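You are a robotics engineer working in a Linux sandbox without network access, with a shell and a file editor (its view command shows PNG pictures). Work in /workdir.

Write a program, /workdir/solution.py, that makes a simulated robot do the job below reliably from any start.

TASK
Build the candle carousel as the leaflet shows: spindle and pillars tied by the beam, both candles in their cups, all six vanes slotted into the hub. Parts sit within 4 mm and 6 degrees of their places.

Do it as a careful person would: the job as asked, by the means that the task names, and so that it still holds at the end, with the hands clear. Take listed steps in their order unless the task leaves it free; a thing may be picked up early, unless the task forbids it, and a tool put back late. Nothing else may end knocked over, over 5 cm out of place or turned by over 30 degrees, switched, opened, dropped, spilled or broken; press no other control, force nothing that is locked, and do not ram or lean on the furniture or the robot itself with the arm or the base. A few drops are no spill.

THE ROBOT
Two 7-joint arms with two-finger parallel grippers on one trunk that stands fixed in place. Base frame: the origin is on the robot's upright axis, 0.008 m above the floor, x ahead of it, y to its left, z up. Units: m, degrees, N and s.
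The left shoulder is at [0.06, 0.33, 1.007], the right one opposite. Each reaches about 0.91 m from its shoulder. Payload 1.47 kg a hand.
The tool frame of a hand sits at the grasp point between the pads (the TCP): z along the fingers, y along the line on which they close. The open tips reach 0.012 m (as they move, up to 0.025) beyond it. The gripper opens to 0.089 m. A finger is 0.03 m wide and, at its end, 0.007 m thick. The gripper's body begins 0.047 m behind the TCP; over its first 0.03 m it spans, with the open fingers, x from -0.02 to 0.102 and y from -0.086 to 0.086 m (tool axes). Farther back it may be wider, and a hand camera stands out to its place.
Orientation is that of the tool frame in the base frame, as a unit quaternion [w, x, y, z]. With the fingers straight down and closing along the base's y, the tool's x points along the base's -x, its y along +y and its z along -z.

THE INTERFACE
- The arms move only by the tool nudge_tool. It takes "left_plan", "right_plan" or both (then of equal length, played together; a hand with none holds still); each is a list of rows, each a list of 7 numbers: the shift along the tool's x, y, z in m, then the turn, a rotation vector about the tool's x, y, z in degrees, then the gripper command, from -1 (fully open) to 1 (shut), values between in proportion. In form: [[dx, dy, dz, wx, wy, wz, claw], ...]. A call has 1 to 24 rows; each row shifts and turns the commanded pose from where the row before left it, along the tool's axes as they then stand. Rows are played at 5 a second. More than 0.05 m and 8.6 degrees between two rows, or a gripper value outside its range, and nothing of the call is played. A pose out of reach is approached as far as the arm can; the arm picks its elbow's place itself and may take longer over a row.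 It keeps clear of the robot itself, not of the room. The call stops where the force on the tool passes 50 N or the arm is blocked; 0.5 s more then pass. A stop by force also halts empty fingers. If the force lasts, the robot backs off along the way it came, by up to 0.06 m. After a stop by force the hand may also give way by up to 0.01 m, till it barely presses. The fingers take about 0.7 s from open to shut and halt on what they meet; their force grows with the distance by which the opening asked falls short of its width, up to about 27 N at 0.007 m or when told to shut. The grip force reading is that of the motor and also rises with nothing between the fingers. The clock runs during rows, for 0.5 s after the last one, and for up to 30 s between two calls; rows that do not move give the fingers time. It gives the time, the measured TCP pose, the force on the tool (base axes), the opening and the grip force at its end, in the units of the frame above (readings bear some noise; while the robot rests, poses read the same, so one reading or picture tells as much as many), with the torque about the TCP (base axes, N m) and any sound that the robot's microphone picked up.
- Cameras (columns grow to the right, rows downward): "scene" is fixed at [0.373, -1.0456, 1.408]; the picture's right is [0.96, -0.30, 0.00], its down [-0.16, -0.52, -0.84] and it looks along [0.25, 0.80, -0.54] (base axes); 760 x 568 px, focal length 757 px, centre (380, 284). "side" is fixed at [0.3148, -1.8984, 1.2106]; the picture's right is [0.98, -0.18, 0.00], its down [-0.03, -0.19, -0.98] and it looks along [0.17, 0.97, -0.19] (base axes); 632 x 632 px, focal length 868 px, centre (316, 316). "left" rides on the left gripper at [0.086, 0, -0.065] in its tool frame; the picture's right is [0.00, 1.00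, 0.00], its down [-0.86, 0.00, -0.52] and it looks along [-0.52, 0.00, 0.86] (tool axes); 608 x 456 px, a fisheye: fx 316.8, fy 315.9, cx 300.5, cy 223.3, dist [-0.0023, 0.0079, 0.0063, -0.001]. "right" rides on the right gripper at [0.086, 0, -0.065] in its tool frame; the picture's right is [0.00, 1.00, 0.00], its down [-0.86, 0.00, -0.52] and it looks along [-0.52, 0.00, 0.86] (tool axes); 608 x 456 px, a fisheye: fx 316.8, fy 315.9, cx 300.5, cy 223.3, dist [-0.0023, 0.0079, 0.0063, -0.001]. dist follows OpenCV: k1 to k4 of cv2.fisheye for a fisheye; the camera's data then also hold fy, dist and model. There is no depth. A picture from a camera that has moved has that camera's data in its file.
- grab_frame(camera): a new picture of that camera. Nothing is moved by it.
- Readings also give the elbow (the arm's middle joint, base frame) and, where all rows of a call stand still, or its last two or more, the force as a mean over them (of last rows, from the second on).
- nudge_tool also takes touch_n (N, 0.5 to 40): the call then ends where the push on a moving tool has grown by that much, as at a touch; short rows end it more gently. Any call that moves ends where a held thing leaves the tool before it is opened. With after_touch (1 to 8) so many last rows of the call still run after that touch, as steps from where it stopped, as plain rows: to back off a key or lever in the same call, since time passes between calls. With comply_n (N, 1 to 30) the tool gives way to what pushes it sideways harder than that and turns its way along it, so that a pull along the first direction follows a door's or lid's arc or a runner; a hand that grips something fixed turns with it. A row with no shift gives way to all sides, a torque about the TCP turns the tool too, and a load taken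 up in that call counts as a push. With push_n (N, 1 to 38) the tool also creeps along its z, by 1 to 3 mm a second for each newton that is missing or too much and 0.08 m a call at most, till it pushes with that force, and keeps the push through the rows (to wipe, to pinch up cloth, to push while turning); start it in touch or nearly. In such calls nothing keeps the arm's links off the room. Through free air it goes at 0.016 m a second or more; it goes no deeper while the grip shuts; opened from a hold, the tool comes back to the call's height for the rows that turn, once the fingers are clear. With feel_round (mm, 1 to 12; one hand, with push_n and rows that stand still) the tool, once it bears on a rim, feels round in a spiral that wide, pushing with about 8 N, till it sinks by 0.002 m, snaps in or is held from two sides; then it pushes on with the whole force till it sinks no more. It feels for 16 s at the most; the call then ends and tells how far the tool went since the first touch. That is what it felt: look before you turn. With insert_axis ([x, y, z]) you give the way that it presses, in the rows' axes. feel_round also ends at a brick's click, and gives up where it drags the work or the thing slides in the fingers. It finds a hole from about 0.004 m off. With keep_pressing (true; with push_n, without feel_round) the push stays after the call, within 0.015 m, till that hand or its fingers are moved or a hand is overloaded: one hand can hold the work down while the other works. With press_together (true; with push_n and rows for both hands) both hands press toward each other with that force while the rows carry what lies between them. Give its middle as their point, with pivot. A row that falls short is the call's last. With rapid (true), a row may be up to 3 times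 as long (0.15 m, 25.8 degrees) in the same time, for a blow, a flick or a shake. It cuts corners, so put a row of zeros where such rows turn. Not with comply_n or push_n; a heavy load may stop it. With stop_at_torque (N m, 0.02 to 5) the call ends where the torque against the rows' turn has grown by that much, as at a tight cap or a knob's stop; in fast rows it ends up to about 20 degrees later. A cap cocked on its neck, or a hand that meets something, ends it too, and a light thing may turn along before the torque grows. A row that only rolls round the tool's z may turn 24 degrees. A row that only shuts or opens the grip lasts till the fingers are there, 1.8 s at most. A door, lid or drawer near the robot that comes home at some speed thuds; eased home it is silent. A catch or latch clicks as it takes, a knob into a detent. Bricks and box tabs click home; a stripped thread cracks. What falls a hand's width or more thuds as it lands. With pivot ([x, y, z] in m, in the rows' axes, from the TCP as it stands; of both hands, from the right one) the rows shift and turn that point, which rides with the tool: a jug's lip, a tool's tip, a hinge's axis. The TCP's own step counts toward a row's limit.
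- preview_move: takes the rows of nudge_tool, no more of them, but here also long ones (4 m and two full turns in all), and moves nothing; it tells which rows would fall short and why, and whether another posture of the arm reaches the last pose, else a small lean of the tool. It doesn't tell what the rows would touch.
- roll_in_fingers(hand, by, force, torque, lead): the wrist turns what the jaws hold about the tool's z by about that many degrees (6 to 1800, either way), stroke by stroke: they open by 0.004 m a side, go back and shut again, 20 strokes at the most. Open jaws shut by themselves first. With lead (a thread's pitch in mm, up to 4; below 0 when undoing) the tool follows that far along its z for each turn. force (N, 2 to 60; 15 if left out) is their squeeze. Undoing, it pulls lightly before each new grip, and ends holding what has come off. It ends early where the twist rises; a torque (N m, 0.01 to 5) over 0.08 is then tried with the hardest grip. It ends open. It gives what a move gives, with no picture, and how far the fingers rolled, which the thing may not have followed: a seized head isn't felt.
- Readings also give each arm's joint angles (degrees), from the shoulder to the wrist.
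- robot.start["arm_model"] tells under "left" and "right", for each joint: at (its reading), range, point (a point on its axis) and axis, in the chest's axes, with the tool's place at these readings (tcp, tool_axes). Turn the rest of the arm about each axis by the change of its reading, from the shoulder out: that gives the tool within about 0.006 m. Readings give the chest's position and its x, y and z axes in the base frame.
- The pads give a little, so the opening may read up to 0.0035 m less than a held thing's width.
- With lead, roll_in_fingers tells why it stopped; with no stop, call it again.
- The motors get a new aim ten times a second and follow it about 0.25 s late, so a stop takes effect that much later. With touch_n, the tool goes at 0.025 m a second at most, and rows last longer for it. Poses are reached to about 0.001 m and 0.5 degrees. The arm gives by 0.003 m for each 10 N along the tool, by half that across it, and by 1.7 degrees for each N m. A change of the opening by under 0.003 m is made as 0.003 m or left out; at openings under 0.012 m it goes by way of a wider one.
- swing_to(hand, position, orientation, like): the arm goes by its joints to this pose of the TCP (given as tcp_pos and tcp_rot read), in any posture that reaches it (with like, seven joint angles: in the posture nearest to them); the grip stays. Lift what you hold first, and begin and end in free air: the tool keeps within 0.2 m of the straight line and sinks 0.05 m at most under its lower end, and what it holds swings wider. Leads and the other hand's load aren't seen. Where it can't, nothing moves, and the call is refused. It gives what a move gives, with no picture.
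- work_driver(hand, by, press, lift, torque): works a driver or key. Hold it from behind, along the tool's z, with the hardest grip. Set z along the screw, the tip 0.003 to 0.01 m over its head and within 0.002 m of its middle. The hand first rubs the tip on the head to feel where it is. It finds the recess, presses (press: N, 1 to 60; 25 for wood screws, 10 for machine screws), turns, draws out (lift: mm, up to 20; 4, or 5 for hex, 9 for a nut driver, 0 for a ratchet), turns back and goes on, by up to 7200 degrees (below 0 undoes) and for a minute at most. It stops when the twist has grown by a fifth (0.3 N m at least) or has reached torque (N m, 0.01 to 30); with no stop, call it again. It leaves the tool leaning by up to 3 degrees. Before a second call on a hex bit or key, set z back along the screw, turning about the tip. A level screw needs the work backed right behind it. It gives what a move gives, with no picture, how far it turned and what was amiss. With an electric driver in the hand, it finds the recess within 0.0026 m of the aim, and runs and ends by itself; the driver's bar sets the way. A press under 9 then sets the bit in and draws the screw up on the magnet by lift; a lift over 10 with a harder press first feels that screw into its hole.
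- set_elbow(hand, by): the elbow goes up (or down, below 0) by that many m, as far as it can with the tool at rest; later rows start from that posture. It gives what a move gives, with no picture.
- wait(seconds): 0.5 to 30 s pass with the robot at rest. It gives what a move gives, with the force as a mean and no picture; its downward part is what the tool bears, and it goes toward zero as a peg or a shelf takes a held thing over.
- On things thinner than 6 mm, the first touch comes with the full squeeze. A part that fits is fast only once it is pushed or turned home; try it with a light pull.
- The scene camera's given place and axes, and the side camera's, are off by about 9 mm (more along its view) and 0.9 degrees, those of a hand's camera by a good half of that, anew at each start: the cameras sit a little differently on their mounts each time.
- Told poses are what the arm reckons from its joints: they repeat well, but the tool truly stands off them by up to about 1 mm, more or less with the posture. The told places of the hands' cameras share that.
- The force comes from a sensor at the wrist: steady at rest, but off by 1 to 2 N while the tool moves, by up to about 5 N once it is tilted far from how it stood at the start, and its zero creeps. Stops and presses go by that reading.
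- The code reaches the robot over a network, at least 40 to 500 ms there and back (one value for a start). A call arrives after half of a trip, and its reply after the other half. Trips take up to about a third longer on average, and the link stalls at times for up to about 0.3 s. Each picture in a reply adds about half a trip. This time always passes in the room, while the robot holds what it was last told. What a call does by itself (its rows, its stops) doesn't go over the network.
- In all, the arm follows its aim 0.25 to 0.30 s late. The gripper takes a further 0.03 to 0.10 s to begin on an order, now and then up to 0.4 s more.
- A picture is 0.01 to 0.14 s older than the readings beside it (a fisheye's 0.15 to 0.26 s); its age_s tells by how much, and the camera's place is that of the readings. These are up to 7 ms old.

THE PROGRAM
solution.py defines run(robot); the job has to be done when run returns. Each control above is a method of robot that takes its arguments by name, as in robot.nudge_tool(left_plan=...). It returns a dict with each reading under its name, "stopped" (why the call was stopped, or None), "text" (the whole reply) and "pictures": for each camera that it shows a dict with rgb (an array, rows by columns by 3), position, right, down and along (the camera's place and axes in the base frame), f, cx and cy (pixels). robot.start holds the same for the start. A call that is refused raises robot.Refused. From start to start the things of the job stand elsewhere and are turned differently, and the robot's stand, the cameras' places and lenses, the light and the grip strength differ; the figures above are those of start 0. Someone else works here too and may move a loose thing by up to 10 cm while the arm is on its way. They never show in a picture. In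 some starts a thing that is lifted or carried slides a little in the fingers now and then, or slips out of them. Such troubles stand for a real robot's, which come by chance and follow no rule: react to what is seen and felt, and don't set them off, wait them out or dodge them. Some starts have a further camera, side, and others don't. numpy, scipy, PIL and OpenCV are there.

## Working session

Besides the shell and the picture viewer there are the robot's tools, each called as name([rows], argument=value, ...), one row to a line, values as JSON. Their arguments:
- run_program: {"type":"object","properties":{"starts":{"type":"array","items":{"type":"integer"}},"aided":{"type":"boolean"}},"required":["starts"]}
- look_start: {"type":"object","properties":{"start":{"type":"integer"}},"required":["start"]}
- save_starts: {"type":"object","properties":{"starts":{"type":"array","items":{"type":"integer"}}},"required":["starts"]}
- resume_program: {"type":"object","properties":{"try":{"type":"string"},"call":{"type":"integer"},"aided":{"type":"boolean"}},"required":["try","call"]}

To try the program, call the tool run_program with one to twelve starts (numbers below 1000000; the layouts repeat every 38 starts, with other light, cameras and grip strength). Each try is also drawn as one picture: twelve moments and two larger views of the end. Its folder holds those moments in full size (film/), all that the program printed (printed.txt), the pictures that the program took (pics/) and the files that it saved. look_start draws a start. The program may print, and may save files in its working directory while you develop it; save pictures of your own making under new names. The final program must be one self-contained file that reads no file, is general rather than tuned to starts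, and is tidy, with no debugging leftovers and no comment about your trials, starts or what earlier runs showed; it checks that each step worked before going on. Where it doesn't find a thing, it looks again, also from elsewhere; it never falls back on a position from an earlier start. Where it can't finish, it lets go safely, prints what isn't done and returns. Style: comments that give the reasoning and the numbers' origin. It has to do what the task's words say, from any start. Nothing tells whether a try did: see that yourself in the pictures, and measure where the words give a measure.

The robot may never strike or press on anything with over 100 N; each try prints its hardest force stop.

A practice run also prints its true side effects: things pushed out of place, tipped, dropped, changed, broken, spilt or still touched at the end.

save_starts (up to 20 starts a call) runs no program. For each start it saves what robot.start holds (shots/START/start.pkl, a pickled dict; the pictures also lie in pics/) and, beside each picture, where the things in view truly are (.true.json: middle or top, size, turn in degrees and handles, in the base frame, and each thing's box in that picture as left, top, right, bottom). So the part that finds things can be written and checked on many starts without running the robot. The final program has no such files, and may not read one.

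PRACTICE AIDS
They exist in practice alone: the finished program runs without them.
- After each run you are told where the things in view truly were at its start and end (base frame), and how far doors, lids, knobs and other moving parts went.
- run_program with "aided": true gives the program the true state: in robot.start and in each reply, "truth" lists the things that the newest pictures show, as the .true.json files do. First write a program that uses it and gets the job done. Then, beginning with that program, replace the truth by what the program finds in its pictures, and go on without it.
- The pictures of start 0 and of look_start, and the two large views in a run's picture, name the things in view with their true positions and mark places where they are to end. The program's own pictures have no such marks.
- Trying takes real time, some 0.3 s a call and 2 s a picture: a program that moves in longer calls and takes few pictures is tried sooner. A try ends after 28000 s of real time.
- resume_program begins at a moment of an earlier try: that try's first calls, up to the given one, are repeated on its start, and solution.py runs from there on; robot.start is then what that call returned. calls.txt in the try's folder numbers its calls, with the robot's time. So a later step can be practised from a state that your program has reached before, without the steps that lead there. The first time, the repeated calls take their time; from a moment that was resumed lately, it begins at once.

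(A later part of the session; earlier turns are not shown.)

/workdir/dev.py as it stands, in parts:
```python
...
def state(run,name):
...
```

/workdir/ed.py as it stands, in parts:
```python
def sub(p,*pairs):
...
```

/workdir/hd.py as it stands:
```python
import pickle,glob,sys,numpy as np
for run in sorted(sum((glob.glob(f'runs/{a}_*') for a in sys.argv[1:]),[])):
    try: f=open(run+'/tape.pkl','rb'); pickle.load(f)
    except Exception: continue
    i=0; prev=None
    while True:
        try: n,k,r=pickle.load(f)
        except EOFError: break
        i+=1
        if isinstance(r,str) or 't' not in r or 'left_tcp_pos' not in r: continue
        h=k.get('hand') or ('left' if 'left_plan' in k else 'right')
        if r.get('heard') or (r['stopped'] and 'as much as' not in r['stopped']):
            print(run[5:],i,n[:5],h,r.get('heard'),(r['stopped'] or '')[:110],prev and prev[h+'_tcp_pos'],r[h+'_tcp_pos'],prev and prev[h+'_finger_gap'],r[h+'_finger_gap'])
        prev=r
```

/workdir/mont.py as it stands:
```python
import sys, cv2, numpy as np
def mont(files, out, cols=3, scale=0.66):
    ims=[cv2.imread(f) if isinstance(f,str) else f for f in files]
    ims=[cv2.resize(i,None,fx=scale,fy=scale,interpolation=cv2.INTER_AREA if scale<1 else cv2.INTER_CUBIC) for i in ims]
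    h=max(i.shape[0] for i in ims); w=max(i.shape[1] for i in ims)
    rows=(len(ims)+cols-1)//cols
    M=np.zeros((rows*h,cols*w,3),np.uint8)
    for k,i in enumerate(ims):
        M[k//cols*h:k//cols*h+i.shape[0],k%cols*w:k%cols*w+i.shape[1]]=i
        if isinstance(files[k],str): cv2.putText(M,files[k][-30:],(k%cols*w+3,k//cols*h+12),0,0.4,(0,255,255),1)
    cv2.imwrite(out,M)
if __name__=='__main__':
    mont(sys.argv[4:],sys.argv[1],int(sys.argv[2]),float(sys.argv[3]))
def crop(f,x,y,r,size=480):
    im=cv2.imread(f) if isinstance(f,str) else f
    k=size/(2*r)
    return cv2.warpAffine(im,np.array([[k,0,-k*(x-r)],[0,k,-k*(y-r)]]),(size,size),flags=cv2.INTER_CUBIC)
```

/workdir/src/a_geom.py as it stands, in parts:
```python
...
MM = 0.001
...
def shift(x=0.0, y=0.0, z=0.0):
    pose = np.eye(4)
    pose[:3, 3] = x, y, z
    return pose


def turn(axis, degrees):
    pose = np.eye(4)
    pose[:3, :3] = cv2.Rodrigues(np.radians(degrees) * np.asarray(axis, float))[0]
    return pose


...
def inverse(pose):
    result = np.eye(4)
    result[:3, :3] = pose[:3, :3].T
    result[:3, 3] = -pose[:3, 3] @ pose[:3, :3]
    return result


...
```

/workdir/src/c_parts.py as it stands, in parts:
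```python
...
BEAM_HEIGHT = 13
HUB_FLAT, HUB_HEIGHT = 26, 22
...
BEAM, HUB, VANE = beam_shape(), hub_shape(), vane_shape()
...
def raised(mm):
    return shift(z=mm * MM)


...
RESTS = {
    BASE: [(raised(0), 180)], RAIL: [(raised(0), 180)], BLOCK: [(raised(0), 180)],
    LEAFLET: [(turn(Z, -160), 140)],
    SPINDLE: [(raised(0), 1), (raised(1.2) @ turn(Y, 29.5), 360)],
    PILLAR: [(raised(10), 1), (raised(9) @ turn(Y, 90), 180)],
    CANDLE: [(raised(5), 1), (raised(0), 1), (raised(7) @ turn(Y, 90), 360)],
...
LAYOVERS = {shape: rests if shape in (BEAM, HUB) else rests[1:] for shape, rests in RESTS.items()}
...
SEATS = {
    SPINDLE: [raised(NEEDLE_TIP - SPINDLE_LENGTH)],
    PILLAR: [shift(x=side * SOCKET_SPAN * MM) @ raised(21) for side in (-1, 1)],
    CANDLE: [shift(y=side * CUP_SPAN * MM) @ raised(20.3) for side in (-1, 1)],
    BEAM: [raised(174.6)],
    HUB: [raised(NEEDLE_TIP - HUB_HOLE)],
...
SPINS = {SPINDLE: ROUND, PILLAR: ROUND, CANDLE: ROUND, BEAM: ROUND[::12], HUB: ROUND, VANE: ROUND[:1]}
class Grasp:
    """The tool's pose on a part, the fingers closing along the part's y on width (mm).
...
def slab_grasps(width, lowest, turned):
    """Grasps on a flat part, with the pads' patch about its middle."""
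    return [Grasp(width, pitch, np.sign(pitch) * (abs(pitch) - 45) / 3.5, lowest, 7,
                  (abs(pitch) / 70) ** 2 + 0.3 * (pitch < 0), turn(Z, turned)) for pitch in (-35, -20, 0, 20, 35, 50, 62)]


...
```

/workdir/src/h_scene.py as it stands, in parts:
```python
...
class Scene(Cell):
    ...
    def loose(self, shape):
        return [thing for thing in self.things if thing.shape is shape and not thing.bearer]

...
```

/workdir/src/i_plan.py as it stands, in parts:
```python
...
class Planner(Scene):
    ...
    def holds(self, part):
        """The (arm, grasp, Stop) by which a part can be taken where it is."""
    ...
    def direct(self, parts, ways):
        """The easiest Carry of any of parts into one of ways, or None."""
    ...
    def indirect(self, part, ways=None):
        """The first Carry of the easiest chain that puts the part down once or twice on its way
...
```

```bash
cd /workdir && cat src/h_scene.py src/e_search.py
```

```text
# ======================================================================================
# The scene: what lies where, and what is built
# ======================================================================================

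MOUNT_DOUBT = doubt((4, 4, 7), 0.5)    # a good half of the fixed cameras' 9 mm and 0.9 degrees
STANCE_DOUBT = doubt(0.7, 0.2)         # the tool stands off its told pose by up to about 1 mm
# How a seated part can shift and lean, with about 0.5 mm of play all round in each joint.
PLAY = {
    SPINDLE: doubt(0.3, (1, 1, 0.01)), PILLAR: doubt(0.3, (0.4, 0.4, 0.01)), CANDLE: doubt(0.4, (1, 1, 0.01)),
    BEAM: doubt(0.7, 0.5), HUB: doubt((1, 1, 0.4), (2.5, 2.5, 4), raised(HUB_HOLE)), VANE: doubt(0.3, 2.5),
}
TIED_PLAY = doubt(0.3, (0.15, 0.15, 0.01))    # the spindle's, with its needle through the beam
SEAT_DOUBT = doubt((1, 1, 2), 0.5)            # a part may have stopped short of the bottom
SWAY_DOUBT = doubt((5, 5, 0), (0, 0, 3))      # the frame's top can go 12 mm aside
REACH = (0.22, -0.85), (1.05, 0.85)           # the corners of what the arms can reach
SURE = 0.5    # the share of a thing's outline that has to show for it to count as seen

# Rounds of places to look from: x, y toward the arm's side, and the tool's yaw and pitch.
# Each round is a zigzag, so that no two things stay in line with all of its views.
LOOKOUTS = [((0.64, 0.45, -20, 32), (0.62, 0.05, -50, 30), (0.42, 0.2, 0, 48)),
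            ((0.4, 0.5, -30, 25), (0.66, 0.25, 10, 40), (0.36, 0.02, -20, 35)),
            ((0.52, 0.62, -50, 40), (0.7, 0.14, -25, 28), (0.3, 0.3, -10, 30))]


def lifted(pose, height):
    return shift(z=height) @ pose


def steepness(sights):
    """A cost for directions to look from: a little above level gives the plain table as a background."""
    return 6 * (sights[:, 2] - 0.4) ** 2


def swayed(shape, seat, sway):
    """A seat when the frame leans so that the needle's tip is off by sway.

    The frame stands upright by its own weight, but if the loaded hub is pushed about 5 mm
    aside, it sags to the end of its play and stays there.
    """
    foot = shift(*seat[:2, 3]) @ raised(NEEDLE_TIP - SPINDLE_LENGTH)
    leaning = foot @ twist(np.r_[0, 0, 0, np.cross(Z, sway) / (SPINDLE_LENGTH * MM)]) @ inverse(foot) @ seat
    if shape is BEAM:
        leaning[:3, :3] = seat[:3, :3]
    return seat if shape in (CANDLE, VANE) else leaning


def lean_of(part):
    """How far aside the needle's tip is, going by the spindle, the beam or the hub."""
    middle = apply(part.pose, part.shape.middle)
    return middle * [1, 1, 0] * SPINDLE_LENGTH / (middle[2] / MM + SPINDLE_LENGTH - NEEDLE_TIP)


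def sway_of(part):
    """The same for the whole frame; a small lean is only the part's own play."""
    return lean_of(part) * (length(lean_of(part)) > 3.5 * MM)


class Scene(Cell):
    def __init__(self, robot):
        super().__init__(robot)
        self.base = self.leaflet = None
        self.sway = np.zeros(3)
        self.lookouts = itertools.cycle(LOOKOUTS)
        # Till the table is found, all below the shoulders counts as taken.
        self.table = Table(self.arms[0].shoulder[2] - 0.03)

    def seated(self, shape):
        return [thing for thing in self.things if thing.shape is shape and thing.bearer]

    def loose(self, shape):
        return [thing for thing in self.things if thing.shape is shape and not thing.bearer]

    def missing(self, shape):
        return len(SEATS[shape]) - len(self.seated(shape) + self.loose(shape))

    def bearer_for(self, shape):
        return next(iter(self.seated(HUB)), None) if shape is VANE else self.base

    def free_seats(self, shape):
        return [seat for seat in SEATS[shape]
                if all(apart(seat, part.pose)[0] > 20 * MM for part in self.seated(shape))]

    def nominal(self, part):
        """The seat that a borne part is nearest to, turned as the part is where it is free to turn."""
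        sway = lean_of(*self.seated(BEAM)) if part.shape is SPINDLE and self.seated(BEAM) else self.sway
        seat = swayed(part.shape, min(SEATS[part.shape], key=lambda pose: apart(pose, part.pose)[0]), sway)
        spin = bearing((inverse(seat) @ part.pose)[:, 0])
        count = len(SPINS[part.shape])
        return seat @ turn(Z, spin if count == len(ROUND) else spin - wrap(spin, 360 / count))

    def at_home(self, part):
        """Whether a borne part is down in its seat, with a margin on the 4 mm that are allowed."""
        distance, angle = apart(self.nominal(part), part.pose)
        return (part.pose - self.nominal(part))[2, 3] < 2.7 * MM and distance < 6 * MM and angle < 7

    def bears_more(self, shape):
        """Whether a part is in place that rests on those of a shape."""
        return bool(self.seated({SPINDLE: BEAM, PILLAR: BEAM, BEAM: HUB, HUB: VANE}.get(shape)))

    def with_borne(self, thing):
        return [each for each in self.things if thing in each.chain()]

    # ---- the whole table ----

    def survey(self):
        """Find everything anew, from more and more places while a part is missing."""
        views, believed = [], {shape: len(self.seated(shape)) for shape in SEATS}
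        for _ in LOOKOUTS:
            views += self.look_round(next(self.lookouts))
            self.read_survey(views, believed)
            if not any(self.missing(shape) for shape in SEATS):
                break
        if not self.base:
            raise Mishap('the base was not found')
        for shape in SEATS:
            if len(self.seated(shape)) > believed[shape]:
                self.inspect(shape)

    def look_round(self, lookouts):
        views = []
        for arm in self.arms:
            if not arm.load:
                arm.set_gap(Arm.OPEN)
            for x, y, yaw, pitch in lookouts:
                pose = (shift(x, y * arm.side, arm.shoulder[2] + 0.09)
                        @ turn(Z, yaw * arm.side) @ turn(Y, -pitch) @ DOWN)
                if self.route(arm, pose, arm.postures(pose[None])[0][0], 80):
                    self.travel(arm, pose)
                    views += self.look(arm)
            self.park(arm)
        return views

    def read_survey(self, views, believed):
        first = self.base is None
        if first:
            self.find_mounts(views)
        chart = Chart(views, *REACH)
        if first:
            shoulder = self.arms[0].shoulder
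            height = chart.table_height(shoulder[2] - 0.4, shoulder[2] - 0.15)
            self.table = Table(height, chart.table_outline(height))
        if not self.find_base(chart, first):
            return
        planks = {shape: self.loose(shape) for shape in (BLOCK, RAIL)}
        self.things = [self.base] + [arm.load for arm in self.arms if arm.load]
        self.find_built(views, believed)
        self.find_leaflet(chart)
        for shape, former in planks.items():
            self.things += find(chart, shape, RESTS[shape], self.table, self.things) or former
        for shape in (SPINDLE, PILLAR, BEAM, HUB, CANDLE, VANE):
            if self.missing(shape):
                self.things += find(chart, shape, RESTS[shape], self.table, self.things, self.missing(shape))
        for shape in SEATS:
            if self.missing(shape) and len(views) > 6:
                unexplained = Chart(views, *REACH, [thing for thing in self.things if BROWN not in thing.shape.solid_paints])
                self.things += find(unexplained, shape, tumbles(shape), self.table, self.things, self.missing(shape), True)
        log('SURVEY', len(views), [(t.shape.name[:2] + '+' * bool(t.bearer), *(apply(t.place, t.shape.middle) * 1e3).round().astype(int).tolist()) for t in self.things])  # DEV

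    def find_mounts(self, views):
        """Each camera sits a little off its told place; its own fingers show by how much."""
        for arm in self.arms:
            own = [view for view in views if view.arm is arm]
            for reach, share in ((45, 1.0), (15, 0.1)):
                Fit(own, {arm.mount: share * doubt((4, 4, 7), 0.05)}).hunt(arm.mount, [arm.hand], reach)
            Fit(own, {arm.mount: MOUNT_DOUBT}).settle([arm.hand])

    def find_base(self, chart, first):
        """The first time, the base also gives the table's height and settles the cameras' mounts."""
        base, views, fits = self.base or Thing(BASE, None), chart.views, []
        poses = [pose for _, pose in chart.candidates(BASE, RESTS[BASE], self.table)[:2]]
        for base.pose in poses + [base.pose] * (not first):
            spread = level_doubt(base, (3, 3, 5 if first else 0.2), (0.01, 0.01, 2))
            fits.append((refine(views, base, self.with_borne(base), spread)[0], base.pose))
        share, base.pose = max(fits, key=lambda fit: fit[0], default=(0, None))
        if share < SURE / 2:
            return False
        doubts = {base: spread} | {view.errors[view.arm]: STANCE_DOUBT / 9 for view in views}
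        doubts |= {arm.mount: MOUNT_DOUBT for arm in self.arms if first}
        Fit(views, doubts, self.with_borne(base)).settle([base, *views[0].hands * first], (6, 3, 2))
        self.base, self.table.height = base, base.pose[2, 3]
        log('base', base.pose[:3, 3] * 1e3, '%.2f %d' % agreement(views, base, self.with_borne(base)), *[mmdeg(inverse(a.told_mount) @ a.mount.pose) for a in self.arms])  # DEV
        return True

    def find_leaflet(self, chart):
        """Its long edges fit anywhere along themselves, so it is placed by its paint."""
        if not self.leaflet or gone(chart.views, self.leaflet, self.things):
            for _, pose in chart.candidates(LEAFLET, RESTS[LEAFLET], self.table)[:1]:
                self.leaflet = Thing(LEAFLET, pose)
                refine(chart.views, self.leaflet, self.things, doubt((15, 15, 0.5), (0.05, 0.05, 3)), 35)
        self.things += filter(None, [self.leaflet])

    def find_built(self, views, believed):
        """The parts in their seats, from the top down, so that what hides a part is known
        before that part is judged. The spindle shows best whether the frame leans."""
        spindle = Thing(SPINDLE, SEATS[SPINDLE][0], bearer=self.base)
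        share, _ = refine(views, spindle, self.things, doubt((0.5, 0.5, 1), 2), 16)
        self.sway = sway_of(spindle) * (share > SURE)
        for shape in (HUB, VANE, BEAM):
            self.find_seated(views, shape, believed[shape])
        self.sway *= len(self.seated(BEAM))
        for shape in (PILLAR, SPINDLE, CANDLE):
            self.find_seated(views, shape, believed[shape])

    def find_seated(self, views, shape, believed):
        """Try a part in each seat. As many as were believed to be there count unless they are gone."""
        bearer, fits = self.bearer_for(shape), []
        for seat in SEATS[shape] if bearer else ():
            parts = [Thing(shape, swayed(shape, seat, self.sway) @ turn(Z, spin), bearer=bearer)
                     for spin in (range(0, 60, 10) if shape is HUB else [0])]
            spread = PLAY[shape] + SEAT_DOUBT / 9 + SWAY_DOUBT / 9 * (shape in (HUB, BEAM))
            fits.append(max(((refine(views, part, self.things, spread)[0], part) for part in parts),
                            key=lambda fit: fit[0]))
        for rank, (share, part) in enumerate(sorted(fits, key=lambda fit: -fit[0])):
            log('seat?', shape.name, round(share, 2), mmdeg(inverse(self.nominal(part)) @ part.pose), self.sway * 1e3)  # DEV
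            if self.missing(shape) and (share > SURE or (rank < believed and not gone(views, part, self.things))):
                self.things.append(part)

    def inspect(self, shape):
        """Look from close by whether the parts of a shape are right down in their seats, which a
        survey can't tell. One that isn't counts as loose, unless another rests on it."""
        for part in self.seated(shape):
            arm = min(self.arms, key=lambda arm: (bool(arm.load), length(part.place[:3, 3] - arm.shoulder)))
            covers = [(thing.shape, thing.place) for thing in self.standing() if thing is not part]
            points = apply(part.place, part.shape.balls[::4, :3])
            pose, angles = self.vantage(arm, points, steepness, covers, [self.other(arm).angles])
            if pose is not None and not self.bears_more(shape):
                self.travel(arm, pose, angles)
                self.measure(self.look(arm), part, PLAY[shape] + 4 * SEAT_DOUBT)
                log('INSPECT', shape.name, mmdeg(inverse(self.nominal(part)) @ part.pose))  # DEV
                if not self.at_home(part):
                    part.pose, part.bearer = part.place, None
                self.park(arm)

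    # ---- the carousel ----

    def measure(self, views, part=None, spread=None):
        """Fit the carousel to close views, and with it a part that is in doubt by spread.

        The cameras' own places are fitted too, so what comes out well is how things stand to
        each other, which is what a joint needs.
        """
        things = self.with_borne(self.base) + [part] * bool(part and not part.bearer)
        doubts = {view.errors[view.arm]: STANCE_DOUBT for view in views}
        doubts |= {thing: PLAY[thing.shape] for thing in things if thing.bearer}
        doubts[self.base] = doubt((0.5, 0.5, 0.05), (0.01, 0.01, 0.3))
        if self.seated(BEAM) and not self.seated(HUB):
            doubts |= {spindle: TIED_PLAY for spindle in self.seated(SPINDLE)}
        if part:
            doubts[part] = spread
        fit = Fit(views, doubts, self.things)
        # The topmost part on the spindle's axis is the one that may have moved the most.
        top = (self.seated(HUB) + self.seated(BEAM) + self.seated(SPINDLE))[:1]
        steady = [thing for thing in things if not set(thing.chain()) & {*top, part}]
        hands = [arm.hand for arm in self.arms if arm.load]
        for view in views:
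            fit.hunt(view.errors[view.arm], steady, 8, [view])
        if self.seated(BEAM):
            self.follow_sway(views, *top)
        fit.priors |= {thing: self.nominal(thing) for thing in things if thing.bearer}
        fit.settle(steady + hands, (3,))
        for thing in top + [part] * bool(part and part not in top):
            fit.hunt(thing, self.with_borne(thing), 24)
        fit.settle(things + hands, (3, 2, 2))
        for t in {*top, part} - {None}:  # DEV
            log('  measured', t.shape.name, ['%.2f %d' % agreement([v], t, self.things) for v in views], mmdeg(inverse(fit.priors[t]) @ t.pose), self.sway * 1e3 if self.sway.any() else '')  # DEV
        log('  errors', *[mmdeg(v.errors[v.arm].pose).round(1) for v in views])  # DEV
        log('  shares', *[t.shape.name[:2] + ' %.2f/%d' % agreement(views, t, self.things) for t in things])  # DEV
        snap(views, hands + things + [part] * bool(part), self.things)  # DEV
        for thing in things:
            if thing is not part and gone(views, thing, self.things):
                raise Mishap(f'the {thing.shape.name} is not where it was')

    def follow_sway(self, views, top):
        """If the hub or the beam is not about where it was, seek it farther off, and let the
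        rest of the frame lean with it."""
        for spread, reach in ((PLAY[top.shape], 24), (PLAY[top.shape] + SWAY_DOUBT, 50), (PLAY[top.shape], 16)):
            Fit(views, {top: spread}, self.things).hunt(top, self.with_borne(top), reach)
            if agreement(views, top, self.things)[0] > SURE:
                break
        self.sway = sway_of(top)
        for part in self.seated(SPINDLE) + self.seated(PILLAR) + self.seated(BEAM):
            if part is not top:
                part.pose = self.nominal(part)


# ======================================================================================
# Searching: finding things on the table by their paint
# ======================================================================================

class Chart:
    """What a set of views shows above a patch of the table, layer by layer.

    A place inside a thing has that thing's paint from wherever it is seen, and a place beside
    it has not. So a thing is found by sliding its inside and its surroundings over the layers.
    """

    CELL = 3 * MM

    def __init__(self, views, low, high, explained=()):
        """The paint of the explained things is left out, so that only what else there is shows."""
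        self.views, self.low = views, np.array(low)
        self.size = np.ceil((np.array(high) - low) / self.CELL / 8).astype(int) * 8
        self.clear = [self.past(view, [arm.load for arm in view.told if arm.load], 0.4) for view in views]
        self.fresh = [self.past(view, explained, 1.5) if explained else 1 for view in views]
        self.layers = {}

    @staticmethod
    def past(view, things, distance):
        """The part of a picture in which neither the hands nor things show within distance."""
        lens = view.picture
        rows, columns = lens['rgb'].shape[:2]
        pixels = np.stack(np.meshgrid(np.arange(2, columns, 4), np.arange(2, rows, 4)), -1)
        off_axis = (pixels - [lens['cx'], lens['cy']]) / [lens['f'], lens['fy']]
        angle = length(off_axis)[..., None]
        rays = np.concatenate([np.sin(angle) * unit(off_axis), np.cos(angle)], -1)
        shown = view.shows(apply(view.camera, distance * rays.reshape(-1, 3)), things, 3 * MM)
        return cv2.resize(shown.reshape(pixels.shape[:2]).astype(np.float32), (columns, rows))

    def sightings(self, paint, height):
        """Each view's share of the paint on the cells at that height, and whether it sees them."""
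        coarse = np.stack(np.meshgrid(*(np.arange(3.5, n, 8) for n in self.size), indexing='ij'), -1)
        points = np.insert(self.low + coarse * self.CELL, 2, height, -1)
        for view, clear, fresh in zip(self.views, self.clear, self.fresh):
            pixels = cv2.resize(view.pixels(points).astype(np.float32), None, fx=8, fy=8)
            yield sample(view.paints[paint] * fresh, pixels), sample(clear, pixels)

    def layer(self, paint, height):
        key = paint, round(height / (4 * MM))
        if key not in self.layers:
            shares, seen = np.array(list(self.sightings(paint, key[1] * 4 * MM))).swapaxes(0, 1)
            self.layers[key] = (shares * seen).sum(0) / (seen.sum(0) + 0.3)
        return self.layers[key]

    def table_height(self, lowest, highest):
        """The height at which the views agree best on what is table top and what is not."""
        def discord(height):
            shares, seen = np.array(list(self.sightings(BLUE, height))).swapaxes(0, 1)
            mean = (shares * seen).sum(0) / (seen.sum(0) + 1e-6)
            return (seen * (shares - mean) ** 2).sum() / np.maximum(seen.sum(0) - 1, 0).sum()

        # The outlines that agree are those of the flat parts, about 12 mm above the top.
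        return min(np.arange(lowest, highest, 4 * MM), key=discord) - 12 * MM

    def table_outline(self, height):
        blue = (self.layer(BLUE, height) > 0.5).astype(np.uint8)
        cells = np.argwhere(cv2.morphologyEx(blue, cv2.MORPH_OPEN, np.ones((15, 15))))
        return cv2.convexHull((self.low + cells * self.CELL).astype(np.float32))

    def candidates(self, shape, rests, table):
        """The likely poses of a shape on the table, best first, as (score, pose)."""
        found = []
        rows, columns = self.size
        for rest, period in rests:
            rest = shift(*-apply(rest, shape.middle)[:2], table.height) @ rest
            marks = list(probes(shape, rest))
            reach = max(length(point[:2]) for point, _, _ in marks)
            count = int(np.ceil(np.radians(period) * reach / (3 * MM + reach / 12)))
            turns = np.array([turn(Z, period * k / count) for k in range(count)])
            scores = np.zeros((count, rows, columns), np.float32)
            for point, paint, weight in marks:
                layer = np.float32(weight) * self.layer(paint, max(point[2], table.height))
                for score, (i, j) in zip(scores, np.round(turns[:, :2, :3] @ point / self.CELL).astype(int)):
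                    score[max(-i, 0):rows - max(i, 0), max(-j, 0):columns - max(j, 0)] += (
                        layer[max(i, 0):rows - max(-i, 0), max(j, 0):columns - max(-j, 0)])
            best = scores.max(0)
            for i, j in np.argwhere((best >= cv2.dilate(best, np.ones((9, 9)))) & (best > 0.15)):
                place = self.low + np.array([i, j]) * self.CELL
                if table.room(place) > -10 * MM:
                    found.append((best[i, j], shift(*place) @ turns[scores[:, i, j].argmax()] @ rest))
        return sorted(found, key=lambda candidate: -candidate[0])


class Table:
    def __init__(self, height, outline=None):
        self.height, self.outline = height, outline

    def room(self, place):
        """How far within the table's edge a place lies."""
        return cv2.pointPolygonTest(self.outline, (float(place[0]), float(place[1])), True)


@functools.lru_cache(None)
def cloud(shape):
    """For each paint of a shape: points within it, points a little outside, and how little."""
    halo = 4 * MM + shape.radius / 25
    points = shape.middle + (shape.extent + 2 * halo) * np.random.default_rng(0).uniform(-1, 1, (80000, 3))
    distances = shape.distances(points)
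    result = {}
    for paint in set(shape.solid_paints) - {ANY}:
        away = distances[np.equal(shape.solid_paints, paint)].min(0)
        result[paint] = points[away < 0][:1500], points[(away > halo) & (away < 2 * halo)], halo
    return result


def probes(shape, rest, count=40):
    """(point, paint, weight): within a resting shape a paint counts for it, beside it against it."""
    for paint, (inside, outside, halo) in cloud(shape).items():
        inside, outside = apply(rest, inside), apply(rest, outside)
        beside = outside[cKDTree(inside[:, :2]).query(outside[:, :2])[0] > halo]
        for sign, points in ((1, inside), (-1, beside)):
            # Each next point is the farthest from those taken, which spreads them evenly.
            nearest = np.full(len(points), np.inf)
            for _ in range(count):
                point = points[nearest.argmax()]
                nearest = np.minimum(nearest, length(points - point))
                yield point, paint, sign / count / len(cloud(shape))


def overlap(thing, other, margin):
    """The share of a thing that lies within margin of another."""
    points = np.vstack([inside[::10] for inside, _, _ in cloud(thing.shape).values()])
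    return np.mean(other.shape.distance(apply(inverse(other.place) @ thing.place, points)) < margin)


def refine(views, thing, others, spread, reach=10):
    """Fit a thing to the views within spread (a covariance); returns its agreement."""
    fit = Fit(views, {thing: spread}, others)
    fit.hunt(thing, [thing], reach)
    fit.settle([thing])
    return agreement(views, thing, others)


def find(chart, shape, rests, table, known, count=1, fallen=False):
    """Up to count things of that shape that the views bear out and that aren't among the known.
    For a fallen thing the rests are only rough."""
    found, sure = [], []
    for score, pose in chart.candidates(shape, rests, table)[:4 * count + 20]:
        thing = Thing(shape, pose)
        if len(sure) >= count and score < 0.8 * sure[count - 1]:
            break
        if any(overlap(thing, other, 3 * MM) > 0.5 for other in known):
            continue
        off = max(2.5, (shape.radius / 0.07) ** 2)    # mm; the larger a thing, the vaguer its place
        spread = level_doubt(thing, (off, off, 0.5), (0.05, 0.05, 3))
        if fallen:
            spread = doubt(2, 4 if shape in RODS else (8, 4, 4), shift(*shape.middle))
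            refine(chart.views, thing, known, 4 * spread, 16)
        share, points = refine(chart.views, thing, known, spread, 5 + 2 * off)
        log('cand', shape.name, round(score, 2), round(share, 2), points, thing.pose[:3, 3], thing.pose[:3, 2], fallen)  # DEV
        # A true fit shows three quarters of its outline or more; one to the leaflet's drawings
        # up to 0.6, with a score under 0.3.
        if share > (0.55 if fallen else 0.7) and share + score > 1:
            # Of two fits to one thing, the one that accounts for more edges is right.
            found = sorted(found + [((share - 0.5) * points, share, score, thing)], key=lambda fit: -fit[0])
            found = [fit for i, fit in enumerate(found)
                     if all(overlap(fit[-1], better[-1], 10 * MM) < 0.4 for better in found[:i])]
            sure = sorted((score for _, share, score, _ in found if share > 0.75), reverse=True)
    return [fit[-1] for fit in found[:count]]
```

```bash
cd /workdir && cat src/d_vision.py; cat ed.py; cat lg.sh; ls runs | tail -30
```

```text
# ======================================================================================
# Seeing: fitting shapes to the edges in the hand cameras' pictures
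# ======================================================================================

class Placed:
    """A pose that a fit may adjust."""

    def __init__(self, pose):
        self.pose = pose


class Thing(Placed):
    """A shape with a pose: in the tool frame of the arm that holds it, in the frame of the
    part that bears it, or else in the base frame."""

    def __init__(self, shape, pose, holder=None, bearer=None):
        super().__init__(pose)
        self.shape, self.holder, self.bearer = shape, holder, bearer

    @property
    def place(self):
        """Its pose in the base frame."""
        if self.holder:
            return self.holder.pose @ self.holder.error.pose @ self.pose
        return self.bearer.place @ self.pose if self.bearer else self.pose

    def chain(self):
        return [self] + (self.bearer.chain() if self.bearer else [])


def doubt(mm, degrees, axes=np.eye(4)):
    """The covariance of a pose, from its spreads along and about the given axes of its frame."""
    spreads = np.r_[np.broadcast_to(mm, 3) * MM, np.radians(np.broadcast_to(degrees, 3))]
    basis = np.kron(np.eye(2), axes[:3, :3])
    basis[:3, 3:] = np.cross(axes[:3, 3], axes[:3, :3].T).T
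    return basis @ np.diag(spreads ** 2) @ basis.T


def level_doubt(thing, mm, degrees):
    """The same along the room's axes, about the thing's middle."""
    return doubt(mm, degrees, frame(thing.shape.middle, thing.place[2, :3], thing.place[0, :3]))


class View:
    """A picture from a hand camera, with how both hands stood when it was taken."""

    def __init__(self, picture, arm, arms):
        self.picture, self.arm = picture, arm
        self.told = {each: each.pose for each in arms}
        self.errors = {each: each.error for each in arms}
        self.hands = [each.hand for each in arms]
        # Light blurs before the camera's gamma is put on, so edges are found with that undone.
        self.rgb = 81 * (picture['rgb'].astype(np.float32) / 130) ** 1.6
        self.paints = paint_maps(picture['rgb'], arm.cast)

    def tool(self, arm):
        return self.told[arm] @ self.errors[arm].pose

    @property
    def camera(self):
        return self.tool(self.arm) @ self.arm.mount.pose

    def place(self, thing):
        return self.tool(thing.holder) @ thing.pose if thing.holder else thing.place

    def pixels(self, points):
        """Where points of the base frame show."""
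        return project(self.picture, apply(inverse(self.camera), points))

    def shows(self, points, things=(), grow=1.0 * MM):
        """Which points lie in the picture, with neither a hand nor one of things before them."""
        shown = in_picture(self.picture, self.pixels(points))
        placed = [(thing.shape, self.place(thing)) for thing in (*self.hands, *things)]
        return shown & ~hidden(self.camera[:3, 3], points, placed, grow)


def told_camera(picture):
    return frame(picture['position'], np.array(picture['along']), np.array(picture['right']))


def project(lens, points):
    """OpenCV's fisheye model, from the camera's frame to pixels."""
    off_axis = np.hypot(points[..., 0], points[..., 1]) + 1e-12
    angle = np.arctan2(off_axis, points[..., 2])
    bent = np.minimum(angle, 1.6) ** 2
    scale = angle * np.polyval([*lens['dist'][::-1], 1], bent) / off_axis
    return points[..., :2] * scale[..., None] * [lens['f'], lens['fy']] + [lens['cx'], lens['cy']]


def in_picture(lens, pixels, border=4):
    """Inside the frame, and inside the lens's circle, which cuts the corners off at 1.08 f."""
    rows, columns = lens['rgb'].shape[:2]
    inside = (pixels > border) & (pixels < [columns - 1 - border, rows - 1 - border])
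    return inside.all(-1) & (length(pixels - [lens['cx'], lens['cy']]) < 1.08 * lens['f'] - border)


def hidden(eye, points, placed, grow):
    """Which points are hidden from eye by any of the (shape, pose) pairs."""
    result = np.zeros(len(points), bool)
    rays = points - eye
    for shape, pose in placed:
        middle = apply(pose, shape.middle) - eye
        share = np.clip(rays @ middle / (rays ** 2).sum(1), 0, 1)
        near = ~result & (length(share[:, None] * rays - middle) < shape.radius + 2 * grow)
        if near.any():
            back = inverse(pose)
            result[near] = shape.hides(apply(back, eye), apply(back, points[near]), grow)
    return result


def sample(image, pixels, how=cv2.INTER_LINEAR):
    """The image's values at a two-dimensional array of pixels."""
    return cv2.remap(image, pixels.astype(np.float32), None, how, borderMode=cv2.BORDER_REPLICATE)


class Trace:
    """What one view shows across each visible edge point of one thing, reach pixels each way."""

    STEP = 0.5    # pixels between the samples across an edge
    SIDE = 4      # samples from an edge to where its two sides show their own colours

    def __init__(self, view, thing, others, reach):
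        self.view, self.thing = view, thing
        pose = view.place(thing)
        points, across, paints, free = thing.shape.outline(apply(inverse(pose), view.camera[:3, 3]))
        world = apply(pose, points)
        covers = [(other.shape, view.place(other)) for other in (*view.hands, *others)
                  if other is not thing]
        # Very near the lens, the shape's own small errors would count for many pixels.
        shown = in_picture(view.picture, view.pixels(world)) & (length(world - view.camera[:3, 3]) > 55 * MM)
        shown[shown] = ~hidden(view.camera[:3, 3], world[shown], covers, 0.8 * MM)
        self.points, self.paints, self.free = points[shown], paints[shown], free[shown]
        self.count = len(self.points)
        if self.count:
            to_camera = inverse(view.camera) @ pose
            self.across = rotate(to_camera, across[shown])
            sights = apply(to_camera, self.points)
            # An edge is good to 0.4 pixels, and the shapes are good to 0.2 mm.
            self.noise = np.hypot(0.4, 0.2 * MM * view.picture['f'] / length(sights))
            self.read(unit(sights), reach)

    def read(self, sights, reach):
        view, side = self.view, self.SIDE
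        half = int(reach / self.STEP) + 1
        self.offsets = np.arange(-half, half + 1) * self.STEP
        steps = np.arange(-half - side, half + side + 1) * self.STEP / view.picture['f']
        lines = sights[:, None] + steps[:, None] * self.across[:, None]
        # Three lines side by side average the grain out without blurring the edge.
        along = 0.8 * np.cross(sights, self.across)[:, None] / view.picture['f']
        pixels = [project(view.picture, lines + k * along) for k in (-1, 0, 1)]
        colours = sum(sample(view.rgb, p, cv2.INTER_CUBIC) for p in pixels) / 3
        self.slope = length(colours[:, side + 1:1 - side] - colours[:, side - 1:-side - 1])
        painted = np.zeros(lines.shape[:2])
        for paint in set(self.paints):
            painted[self.paints == paint] = sample(view.paints[paint], pixels[1][self.paints == paint])
        self.inside, outside = painted[:, :-2 * side], painted[:, 2 * side:]
        # An edge counts by its contrast, up to a limit, and more with the right paint within.
        contrast = self.slope / (self.slope + 3 + 0.05 * colours[:, side:-side].mean(2))
        ends = np.where(self.free[:, None], np.maximum(self.inside - outside, 0), 0)
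        self.strength = contrast * (0.25 + 0.5 * self.inside + 0.5 * ends)

    def drift(self):
        """How far, in pixels across the edges, the points have gone since they were traced."""
        to_camera = inverse(self.view.camera) @ self.view.place(self.thing)
        return self.view.picture['f'] * (unit(apply(to_camera, self.points)) * self.across).sum(1)

    def nearest_edges(self, drift):
        """For each point the best edge near its drift: where it is, and how clear."""
        before, here, after = self.slope[:, :-2], self.slope[:, 1:-1], self.slope[:, 2:]
        peak = (here >= before) & (here > after)
        bend = np.minimum(before - 2 * here + after, -1e-6)
        places = self.offsets[1:-1] + self.STEP * np.clip(0.5 * (before - after) / bend, -1, 1)
        clear = peak * self.strength[:, 1:-1]
        best = (clear / (1 + ((places - drift[:, None]) / 2) ** 2)).argmax(1)
        rows = np.arange(self.count)
        return places[rows, best], clear[rows, best]

    def gradient(self, loose):
        """Pixels of drift for each point, per step of each loose pose in its own frame."""
        view, thing = self.view, self.thing
        world = apply(view.place(thing), self.points)
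        pull = rotate(view.camera, self.across)
        pull *= view.picture['f'] / length(world - view.camera[:3, 3])[:, None]
        links = [(view.arm.mount, view.camera, -1), (view.errors[view.arm], view.tool(view.arm), -1)]
        links += [(link, view.place(link), 1) for link in thing.chain()]
        if thing.holder:
            links.append((view.errors[thing.holder], view.tool(thing.holder), 1))
        result = np.zeros((self.count, 6 * len(loose)))
        for placed, pose, sign in links:
            if placed in loose:
                back, at = inverse(pose), 6 * loose.index(placed)
                local = rotate(back, pull)
                result[:, at:at + 6] += sign * np.c_[local, np.cross(apply(back, world), local)]
        return result

    def equations(self, loose, tolerance):
        """This trace's share of the normal equations, with the right side as the last column."""
        drift = self.drift()
        places, clear = self.nearest_edges(drift)
        misses = (places - drift) / self.noise
        weights = (clear / 0.6) ** 2 / (1 + (misses / tolerance) ** 2 / 2) ** 2    # stray edges fade out
        # Light and shade swell, shrink or shift a whole outline a little; that tells nothing of its pose.
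        common = np.c_[0.7 * self.free, 0.25 * self.across]
        rows = np.c_[common, self.gradient(loose) / self.noise[:, None], misses]
        terms = rows.T @ (rows * weights[:, None])
        return terms[4:-1, 4:] - terms[4:-1, :4] @ np.linalg.solve(terms[:4, :4] + np.eye(4), terms[:4, 4:])


def trace_all(views, things, others, reach):
    traces = [Trace(view, thing, others, reach) for view in views for thing in things]
    return [trace for trace in traces if trace.count]


class Fit:
    """Moves the poses in doubts till things lie on their edges in the views.

    Each keeps within its covariance of its prior, or else of where it is now. others are the
    things that may stand in the way.
    """

    def __init__(self, views, doubts, others=(), priors=()):
        self.views, self.others, self.loose = views, others, list(doubts)
        self.priors = {placed: placed.pose for placed in doubts} | dict(priors)
        self.doubts = {placed: covariance.copy() for placed, covariance in doubts.items()}
        for placed, covariance in self.doubts.items():
            if isinstance(placed, Thing) and placed.shape in RODS:
                covariance[5], covariance[:, 5], covariance[5, 5] = 0, 0, 1e-10

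    def hunt(self, placed, things, reach, views=None):
        """Bring things onto their edges from up to reach pixels away, by moving one pose.

        Many poses are tried on the edges read once; the best of them breed the next round,
        while the edges are blurred less and less.
        """
        traces = trace_all(views or self.views, things, self.others, reach)
        if not traces:
            return
        gradient = np.vstack([trace.gradient([placed]) for trace in traces]).astype(np.float32)
        strength = np.vstack([trace.strength for trace in traces]).astype(np.float32)
        strength = np.pad(strength - strength.mean(1, keepdims=True), ((0, 0), (1, 1)))
        starts = np.arange(len(strength)) * strength.shape[1]
        root = np.linalg.cholesky(self.doubts[placed])
        now = np.linalg.solve(root, untwist(inverse(self.priors[placed]) @ placed.pose))
        random = np.random.default_rng(0)
        tried = now + random.normal(size=(2000, 6)) * np.linspace(0, 1.5, 2000)[:, None] ** 0.5
        for blur in np.geomspace(reach / 6, 0.5, 6):
            blurred = cv2.GaussianBlur(strength, (0, 1), blur / Trace.STEP).ravel()
            columns = ((tried - now) @ root.T).astype(np.float32) @ gradient.T / Trace.STEP
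            columns = np.clip(columns + strength.shape[1] / 2, 0, strength.shape[1] - 1).astype(int)
            scores = blurred[starts + columns].mean(1) - 0.001 * (tried ** 2).sum(1)
            best = tried[np.argsort(-scores)[:40]]
            scatter = 0.6 * np.linalg.cholesky(np.cov(best.T) + 1e-4 * np.eye(6))
            parents = best[(random.random(500) ** 2 * len(best)).astype(int)]
            tried = np.vstack([now, best, parents + random.normal(size=parents.shape) @ scatter.T])
        placed.pose = placed.pose @ twist(root @ (best[0] - now))

    def settle(self, things, reaches=(3, 2)):
        """Least squares on the nearest edges."""
        loose = self.loose
        firmness = block_diag(*(np.linalg.inv(self.doubts[placed]) for placed in loose))
        for reach in reaches:
            traces = trace_all(self.views, things, self.others, reach)
            for tolerance in reach * np.array([1.0, 0.6, 0.4, 0.4]):
                normal = firmness.copy()
                push = -firmness @ np.concatenate([untwist(inverse(self.priors[placed]) @ placed.pose)
                                                   for placed in loose])
                for trace in traces:
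                    terms = trace.equations(loose, tolerance)
                    normal += terms[:, :-1]
                    push += terms[:, -1]
                for placed, step in zip(loose, np.linalg.solve(normal, push).reshape(-1, 6)):
                    placed.pose = placed.pose @ twist(step)


def agreement(views, thing, others=()):
    """The share of a thing's visible outline that the pictures bear out, and its point count."""
    borne, count = 0.0, 0
    for trace in trace_all(views, [thing], others, 2):
        places, clear = trace.nearest_edges(np.zeros(trace.count))
        painted = trace.inside[:, len(trace.offsets) // 2] > 0.2
        borne += (trace.free & painted & (np.abs(places) < 1) & (clear > 0.2)).sum()
        count += trace.free.sum()
    return borne / (count + 3), count


def gone(views, thing, others):
    """Whether the pictures show a good part of a thing's place, and none of them the thing.
    Glare may wash its paint out in one."""
    shares, counts = np.transpose([agreement([view], thing, others) for view in views])
    return counts.sum() > 50 and shares @ counts < 0.25 * counts.sum() and not (shares[counts > 12] > 0.55).any()
def sub(p,*pairs):
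    import glob
    p=glob.glob('/workdir/src/'+p+'*')[0]; s=open(p).read()
    for a,b in zip(pairs[::2],pairs[1::2]):
        if isinstance(a,tuple):
            assert s.count(a[0])==1,(p,a[0],s.count(a[0])); i=s.index(a[0]); j=s.index(a[1],i+1) if a[1] else len(s); s=s[:i]+b+s[j:]
        else:
            assert s.count(a)==1,(p,a,s.count(a)); s=s.replace(a,b)
    open(p,'w').write(s)
#!/bin/sh
# lg.sh RUN a b [pattern]
awk -F'[][ ]' -v a=$2 -v b=$3 '$2>=a && $2<=b' /workdir/runs/$1/log.txt | grep -E "${4:-.}" | grep -v -E "${5:-cand |seat\?|seat!|errors|shares}" | sed -E 's/ +/ /g; s/\[ /[/g' | cut -c1-${W:-190}
022_start15
022_start16
022_start5
022_start6
022_start8
022_start9
023_start11
023_start17
023_start18
023_start19
023_start20
023_start21
023_start22
023_start23
023_start24
023_start25
023_start26
023_start6
024_start21
024_start27
024_start28
024_start29
024_start30
024_start31
024_start32
024_start33
024_start34
024_start35
024_start36
024_start37
```

```bash
cd /workdir && ./lg.sh 024_start27 225 300 "MISHAP|PLAN|SURVEY|gap|STOP"; ./lg.sh 024_start37 430 500 "MISHAP|PLAN|SURVEY|gap|STOP"; ls runs/024_start27 runs/024_start27/film | head -80; python3 hd.py 2>&1 | tail -30
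```

```text
[228 399s] gap 24.0 [0. -0.4 0.5]
[229 401s] MISHAP beam 1 of 1 the beam slipped out of the right hand
[261 444s] SURVEY 6 [('ba', 641, -175, 752), ('pi+', 654, -108, 836), ('pi+', 627, -242, 836), ('sp+', 641, -175, 853), ('ca+', 710, -189, 789), ('ca+', 572, -161, 789), ('le', 924, -327, 86
[261 444s] MISHAP beam 1 of 1 no hand can bring the beam to its place
[279 480s] SURVEY 4 [('ba', 641, -175, 753), ('pi+', 654, -108, 836), ('pi+', 627, -241, 836), ('sp+', 641, -174, 853), ('ca+', 571, -160, 789), ('ca+', 710, -188, 788), ('le', 924, -327, 86
[279 480s] MISHAP beam 1 of 1 no hand can bring the beam to its place
[433 742s] gap 52.0 [0.6 0. 0.3]
[436 748s] MISHAP hub 1 of 1 the hub slipped out of the left hand
[466 787s] SURVEY 6 [('ba', 552, 12, 753), ('be+', 552, 11, 914), ('pi+', 546, 79, 837), ('pi+', 558, -56, 837), ('sp+', 552, 12, 855), ('ca+', 481, 5, 790), ('ca+', 623, 18, 789), ('le', 87
[466 787s] MISHAP hub 1 of 1 no hand can bring the hub to its place
[484 827s] SURVEY 4 [('ba', 552, 11, 753), ('be+', 552, 11, 913), ('pi+', 559, -56, 838), ('pi+', 545, 79, 837), ('sp+', 552, 12, 855), ('ca+', 481, 4, 789), ('ca+', 623, 18, 789), ('le', 87
[484 827s] MISHAP hub 1 of 1 no hand can bring the hub to its place
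runs/024_start27:
calls.txt
film
film.png
log.txt
pics
printed.txt
snap030.jpg
snap049.jpg
snap054.jpg
snap059.jpg
snap067.jpg
snap085.jpg
snap090.jpg
snap100.jpg
snap105.jpg
snap111.jpg
snap128.jpg
snap139.jpg
snap144.jpg
snap153.jpg
snap169.jpg
snap174.jpg
snap179.jpg
snap185.jpg
snap206.jpg
snap211.jpg
snap216.jpg
snap226.jpg
solution.py
state105P.pkl
state144P.pkl
state179P.pkl
state216P.pkl
state229M.pkl
state25P.pkl
state25S.pkl
state261M.pkl
state261S.pkl
state279M.pkl
state279S.pkl
state301M.pkl
state301S.pkl
state327M.pkl
state327S.pkl
state345S.pkl
state59P.pkl
tape.pkl
zoom030.jpg
zoom049.jpg
zoom054.jpg
zoom059.jpg
zoom067.jpg
zoom085.jpg
zoom090.jpg
zoom100.jpg
zoom105.jpg
zoom111.jpg
zoom128.jpg
zoom139.jpg
zoom144.jpg
zoom153.jpg
zoom169.jpg
zoom174.jpg
zoom179.jpg
zoom185.jpg
zoom206.jpg
zoom211.jpg
zoom216.jpg
zoom226.jpg

runs/024_start27/film:
00_0s.png
01_26s.png
02_71s.png
03_101s.png
04_127s.png
05_162s.png
06_203s.png
07_251s.png
```

View /workdir/start0/pics/000_scene.png

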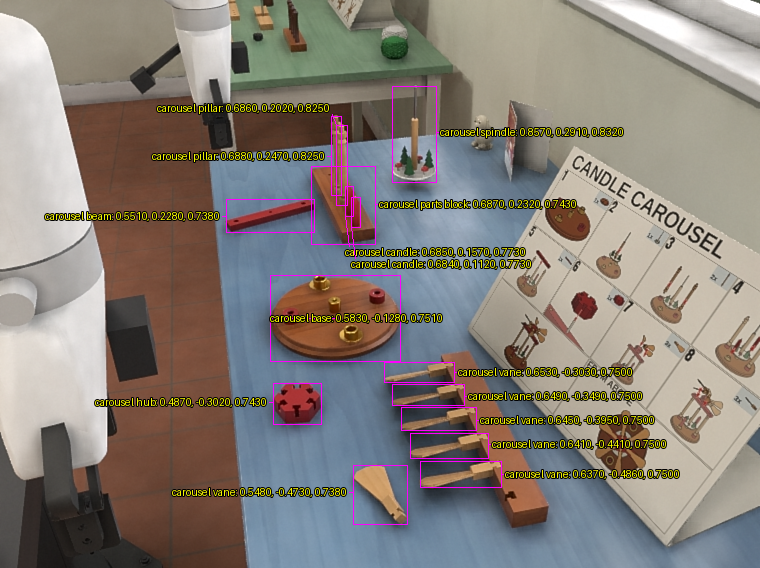

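```bash
cd /workdir && cp -r src old/src_024 && grep -h -c "" runs/024_start27/log.txt; for r in runs/0{1[3-9],2}*; do grep -H -E "slipped out|slid far|has shifted|has slid" $r/log.txt | cut -c1-140; done; cat hd.py | head -30
python3 - <<'E'
from ed import sub
sub('c_', '''LAYOVERS = {shape: rests if shape in (BEAM, HUB) else rests[1:] for shape, rests in RESTS.items()}
''','''LAYOVERS = {shape: rests[1:] for shape, rests in RESTS.items()} | {HUB: RESTS[HUB]}
# No grasp reaches the beam both on its side and flat. Let go at a lean of over 28 degrees, it tips flat.
LAYOVERS[BEAM] = [RESTS[BEAM][0], (raised(9) @ turn(X, 48), 360)]
''',
'''def vane_grasps():''','''def beam_grasps():
    """The loose grasps take a beam that lies on its side, by the upper half of its broad faces."""
    on_side = inverse(shift(0, BEAM_HEIGHT / 2 * MM, 12 * MM) @ turn(X, 90))
    return slab_grasps(24, 2, 0) + [Grasp(BEAM_HEIGHT, pitch, -8 * np.sign(pitch), 12.5, 5, 1.0, on_side, firm=False)
                                    for pitch in (-30, 0, 30)]


def hub_grasps():
    """The loose grasps, across two corners, turn a fallen hub over, by a quarter turn at a time."""
    return slab_grasps(2 * HUB_FLAT, 3, 30) + [Grasp(60, pitch, (pitch - 50) / 3, 3, 6, 1.0, side, firm=False)
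                                               for pitch in (30, 45, 60)
                                               for side in (raised(0), raised(HUB_HEIGHT) @ turn(X, 180))]


def vane_grasps():''',
'''    BEAM: slab_grasps(24, 2, 0), HUB: slab_grasps(2 * HUB_FLAT, 3, 30), VANE: vane_grasps(),''',
'''    BEAM: beam_grasps(), HUB: hub_grasps(), VANE: vane_grasps(),''')
E
cat > t30.py <<'E'
from dev import *
for run,name,sh in (('024_start27','261M',BEAM),('024_start37','466M',HUB)):
    J=state(run,name); p=J.loose(sh)[0]
    for flip in (0,1) if sh is HUB else (0,):
        if flip: p.pose=shift(*p.pose[:2,3],J.table.height)@RESTS[HUB][1][0]
        for step in range(4):
            t=time.time()
            ways=[SEATS[sh][0]@s for s in SPINS[sh]]
            c=J.direct([p],ways) or J.indirect(p,ways)
            print(run,flip,len(J.holds(p)),c and (c.arm.name,round(c.cost,2),c.grasp.width,c.grasp.pitch,c.start.angles.round(),c.end.angles.round(),c.end.pose[:3,3],c.end.pose[:3,2],c.way is not None),round(time.time()-t,1))
            if not c or c.way is not None: break
            p.pose=c.end.pose
E
python3 t30.py
```

```text
298
runs/014_start0/log.txt:[31 77s] MISHAP the spindle slipped out of the left hand
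runs/014_start0/log.txt:[62 151s] MISHAP the spindle slipped out of the left hand
runs/021_start5/log.txt:[34 83s] MISHAP spindle 1 of 1 the spindle slipped out of the left hand
runs/022_start11/log.txt:[654 1431s] MISHAP pillar 2 of 2 the pillar has shifted in the fingers
runs/023_start19/log.txt:[37 82s] MISHAP spindle 1 of 1 the spindle slid far in the left hand
runs/023_start22/log.txt:[257 471s] MISHAP beam 1 of 1 the beam slipped out of the right hand
runs/023_start23/log.txt:[232 474s] MISHAP beam 1 of 1 the beam slipped out of the right hand
runs/024_start27/log.txt:[229 401s] MISHAP beam 1 of 1 the beam slipped out of the right hand
runs/024_start30/log.txt:[282 572s] MISHAP hub 1 of 1 the hub slipped out of the right hand
runs/024_start37/log.txt:[436 748s] MISHAP hub 1 of 1 the hub slipped out of the left hand
import pickle,glob,sys,numpy as np
for run in sorted(sum((glob.glob(f'runs/{a}_*') for a in sys.argv[1:]),[])):
    try: f=open(run+'/tape.pkl','rb'); pickle.load(f)
    except Exception: continue
    i=0; prev=None
    while True:
        try: n,k,r=pickle.load(f)
        except EOFError: break
        i+=1
        if isinstance(r,str) or 't' not in r or 'left_tcp_pos' not in r: continue
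        h=k.get('hand') or ('left' if 'left_plan' in k else 'right')
        if r.get('heard') or (r['stopped'] and 'as much as' not in r['stopped']):
            print(run[5:],i,n[:5],h,r.get('heard'),(r['stopped'] or '')[:110],prev and prev[h+'_tcp_pos'],r[h+'_tcp_pos'],prev and prev[h+'_finger_gap'],r[h+'_finger_gap'])
        prev=r
024_start27 0 5 None 2.4
024_start37 0 4 ('right', np.float64(1.5), 60, 60, array([ 25.,  22.,  -0., 125.,  -4.,  63.,  -5.]), array([ 51.,  53.,  -1., 118., -11., -51.,   3.]), array([0.44, 0.2 , 0.73]), array([0., 0., 1.]), False) 4.4
024_start37 0 20 ('right', np.float64(0.16), 52, 0, array([54., 50., -0., 78.,  0., 52., 84.]), array([ 35.,  26.,   0.,  84.,   0.,  71., 104.]), array([0.55, 0.01, 0.94]), array([-0., -0.,  1.]), True) 1.4
024_start37 1 6 ('right', np.float64(6.47), 60, 60, array([ 51.,  53.,  -1., 118., -11., -51.,   3.]), array([ 51.,  39.,   1., 104.,  55.,  22.,  93.]), array([0.44, 0.19, 0.76]), array([0., 1., 0.]), False) 2.7
024_start37 1 3 ('left', np.float64(1.97), 60, 60, array([  6.,  12.,   1., 143.,  57.,  36.,  46.]), array([-18.,  47.,  -1., 146., -72., -64., -14.]), array([0.44, 0.2 , 0.73]), array([0., 0., 1.]), False) 4.5
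024_start37 1 20 ('right', np.float64(0.16), 52, 0, array([54., 50., -0., 78.,  0., 52., 84.]), array([ 35.,  26.,   0.,  84.,   0.,  71., 104.]), array([0.55, 0.01, 0.94]), array([-0., -0.,  1.]), True) 1.9
```

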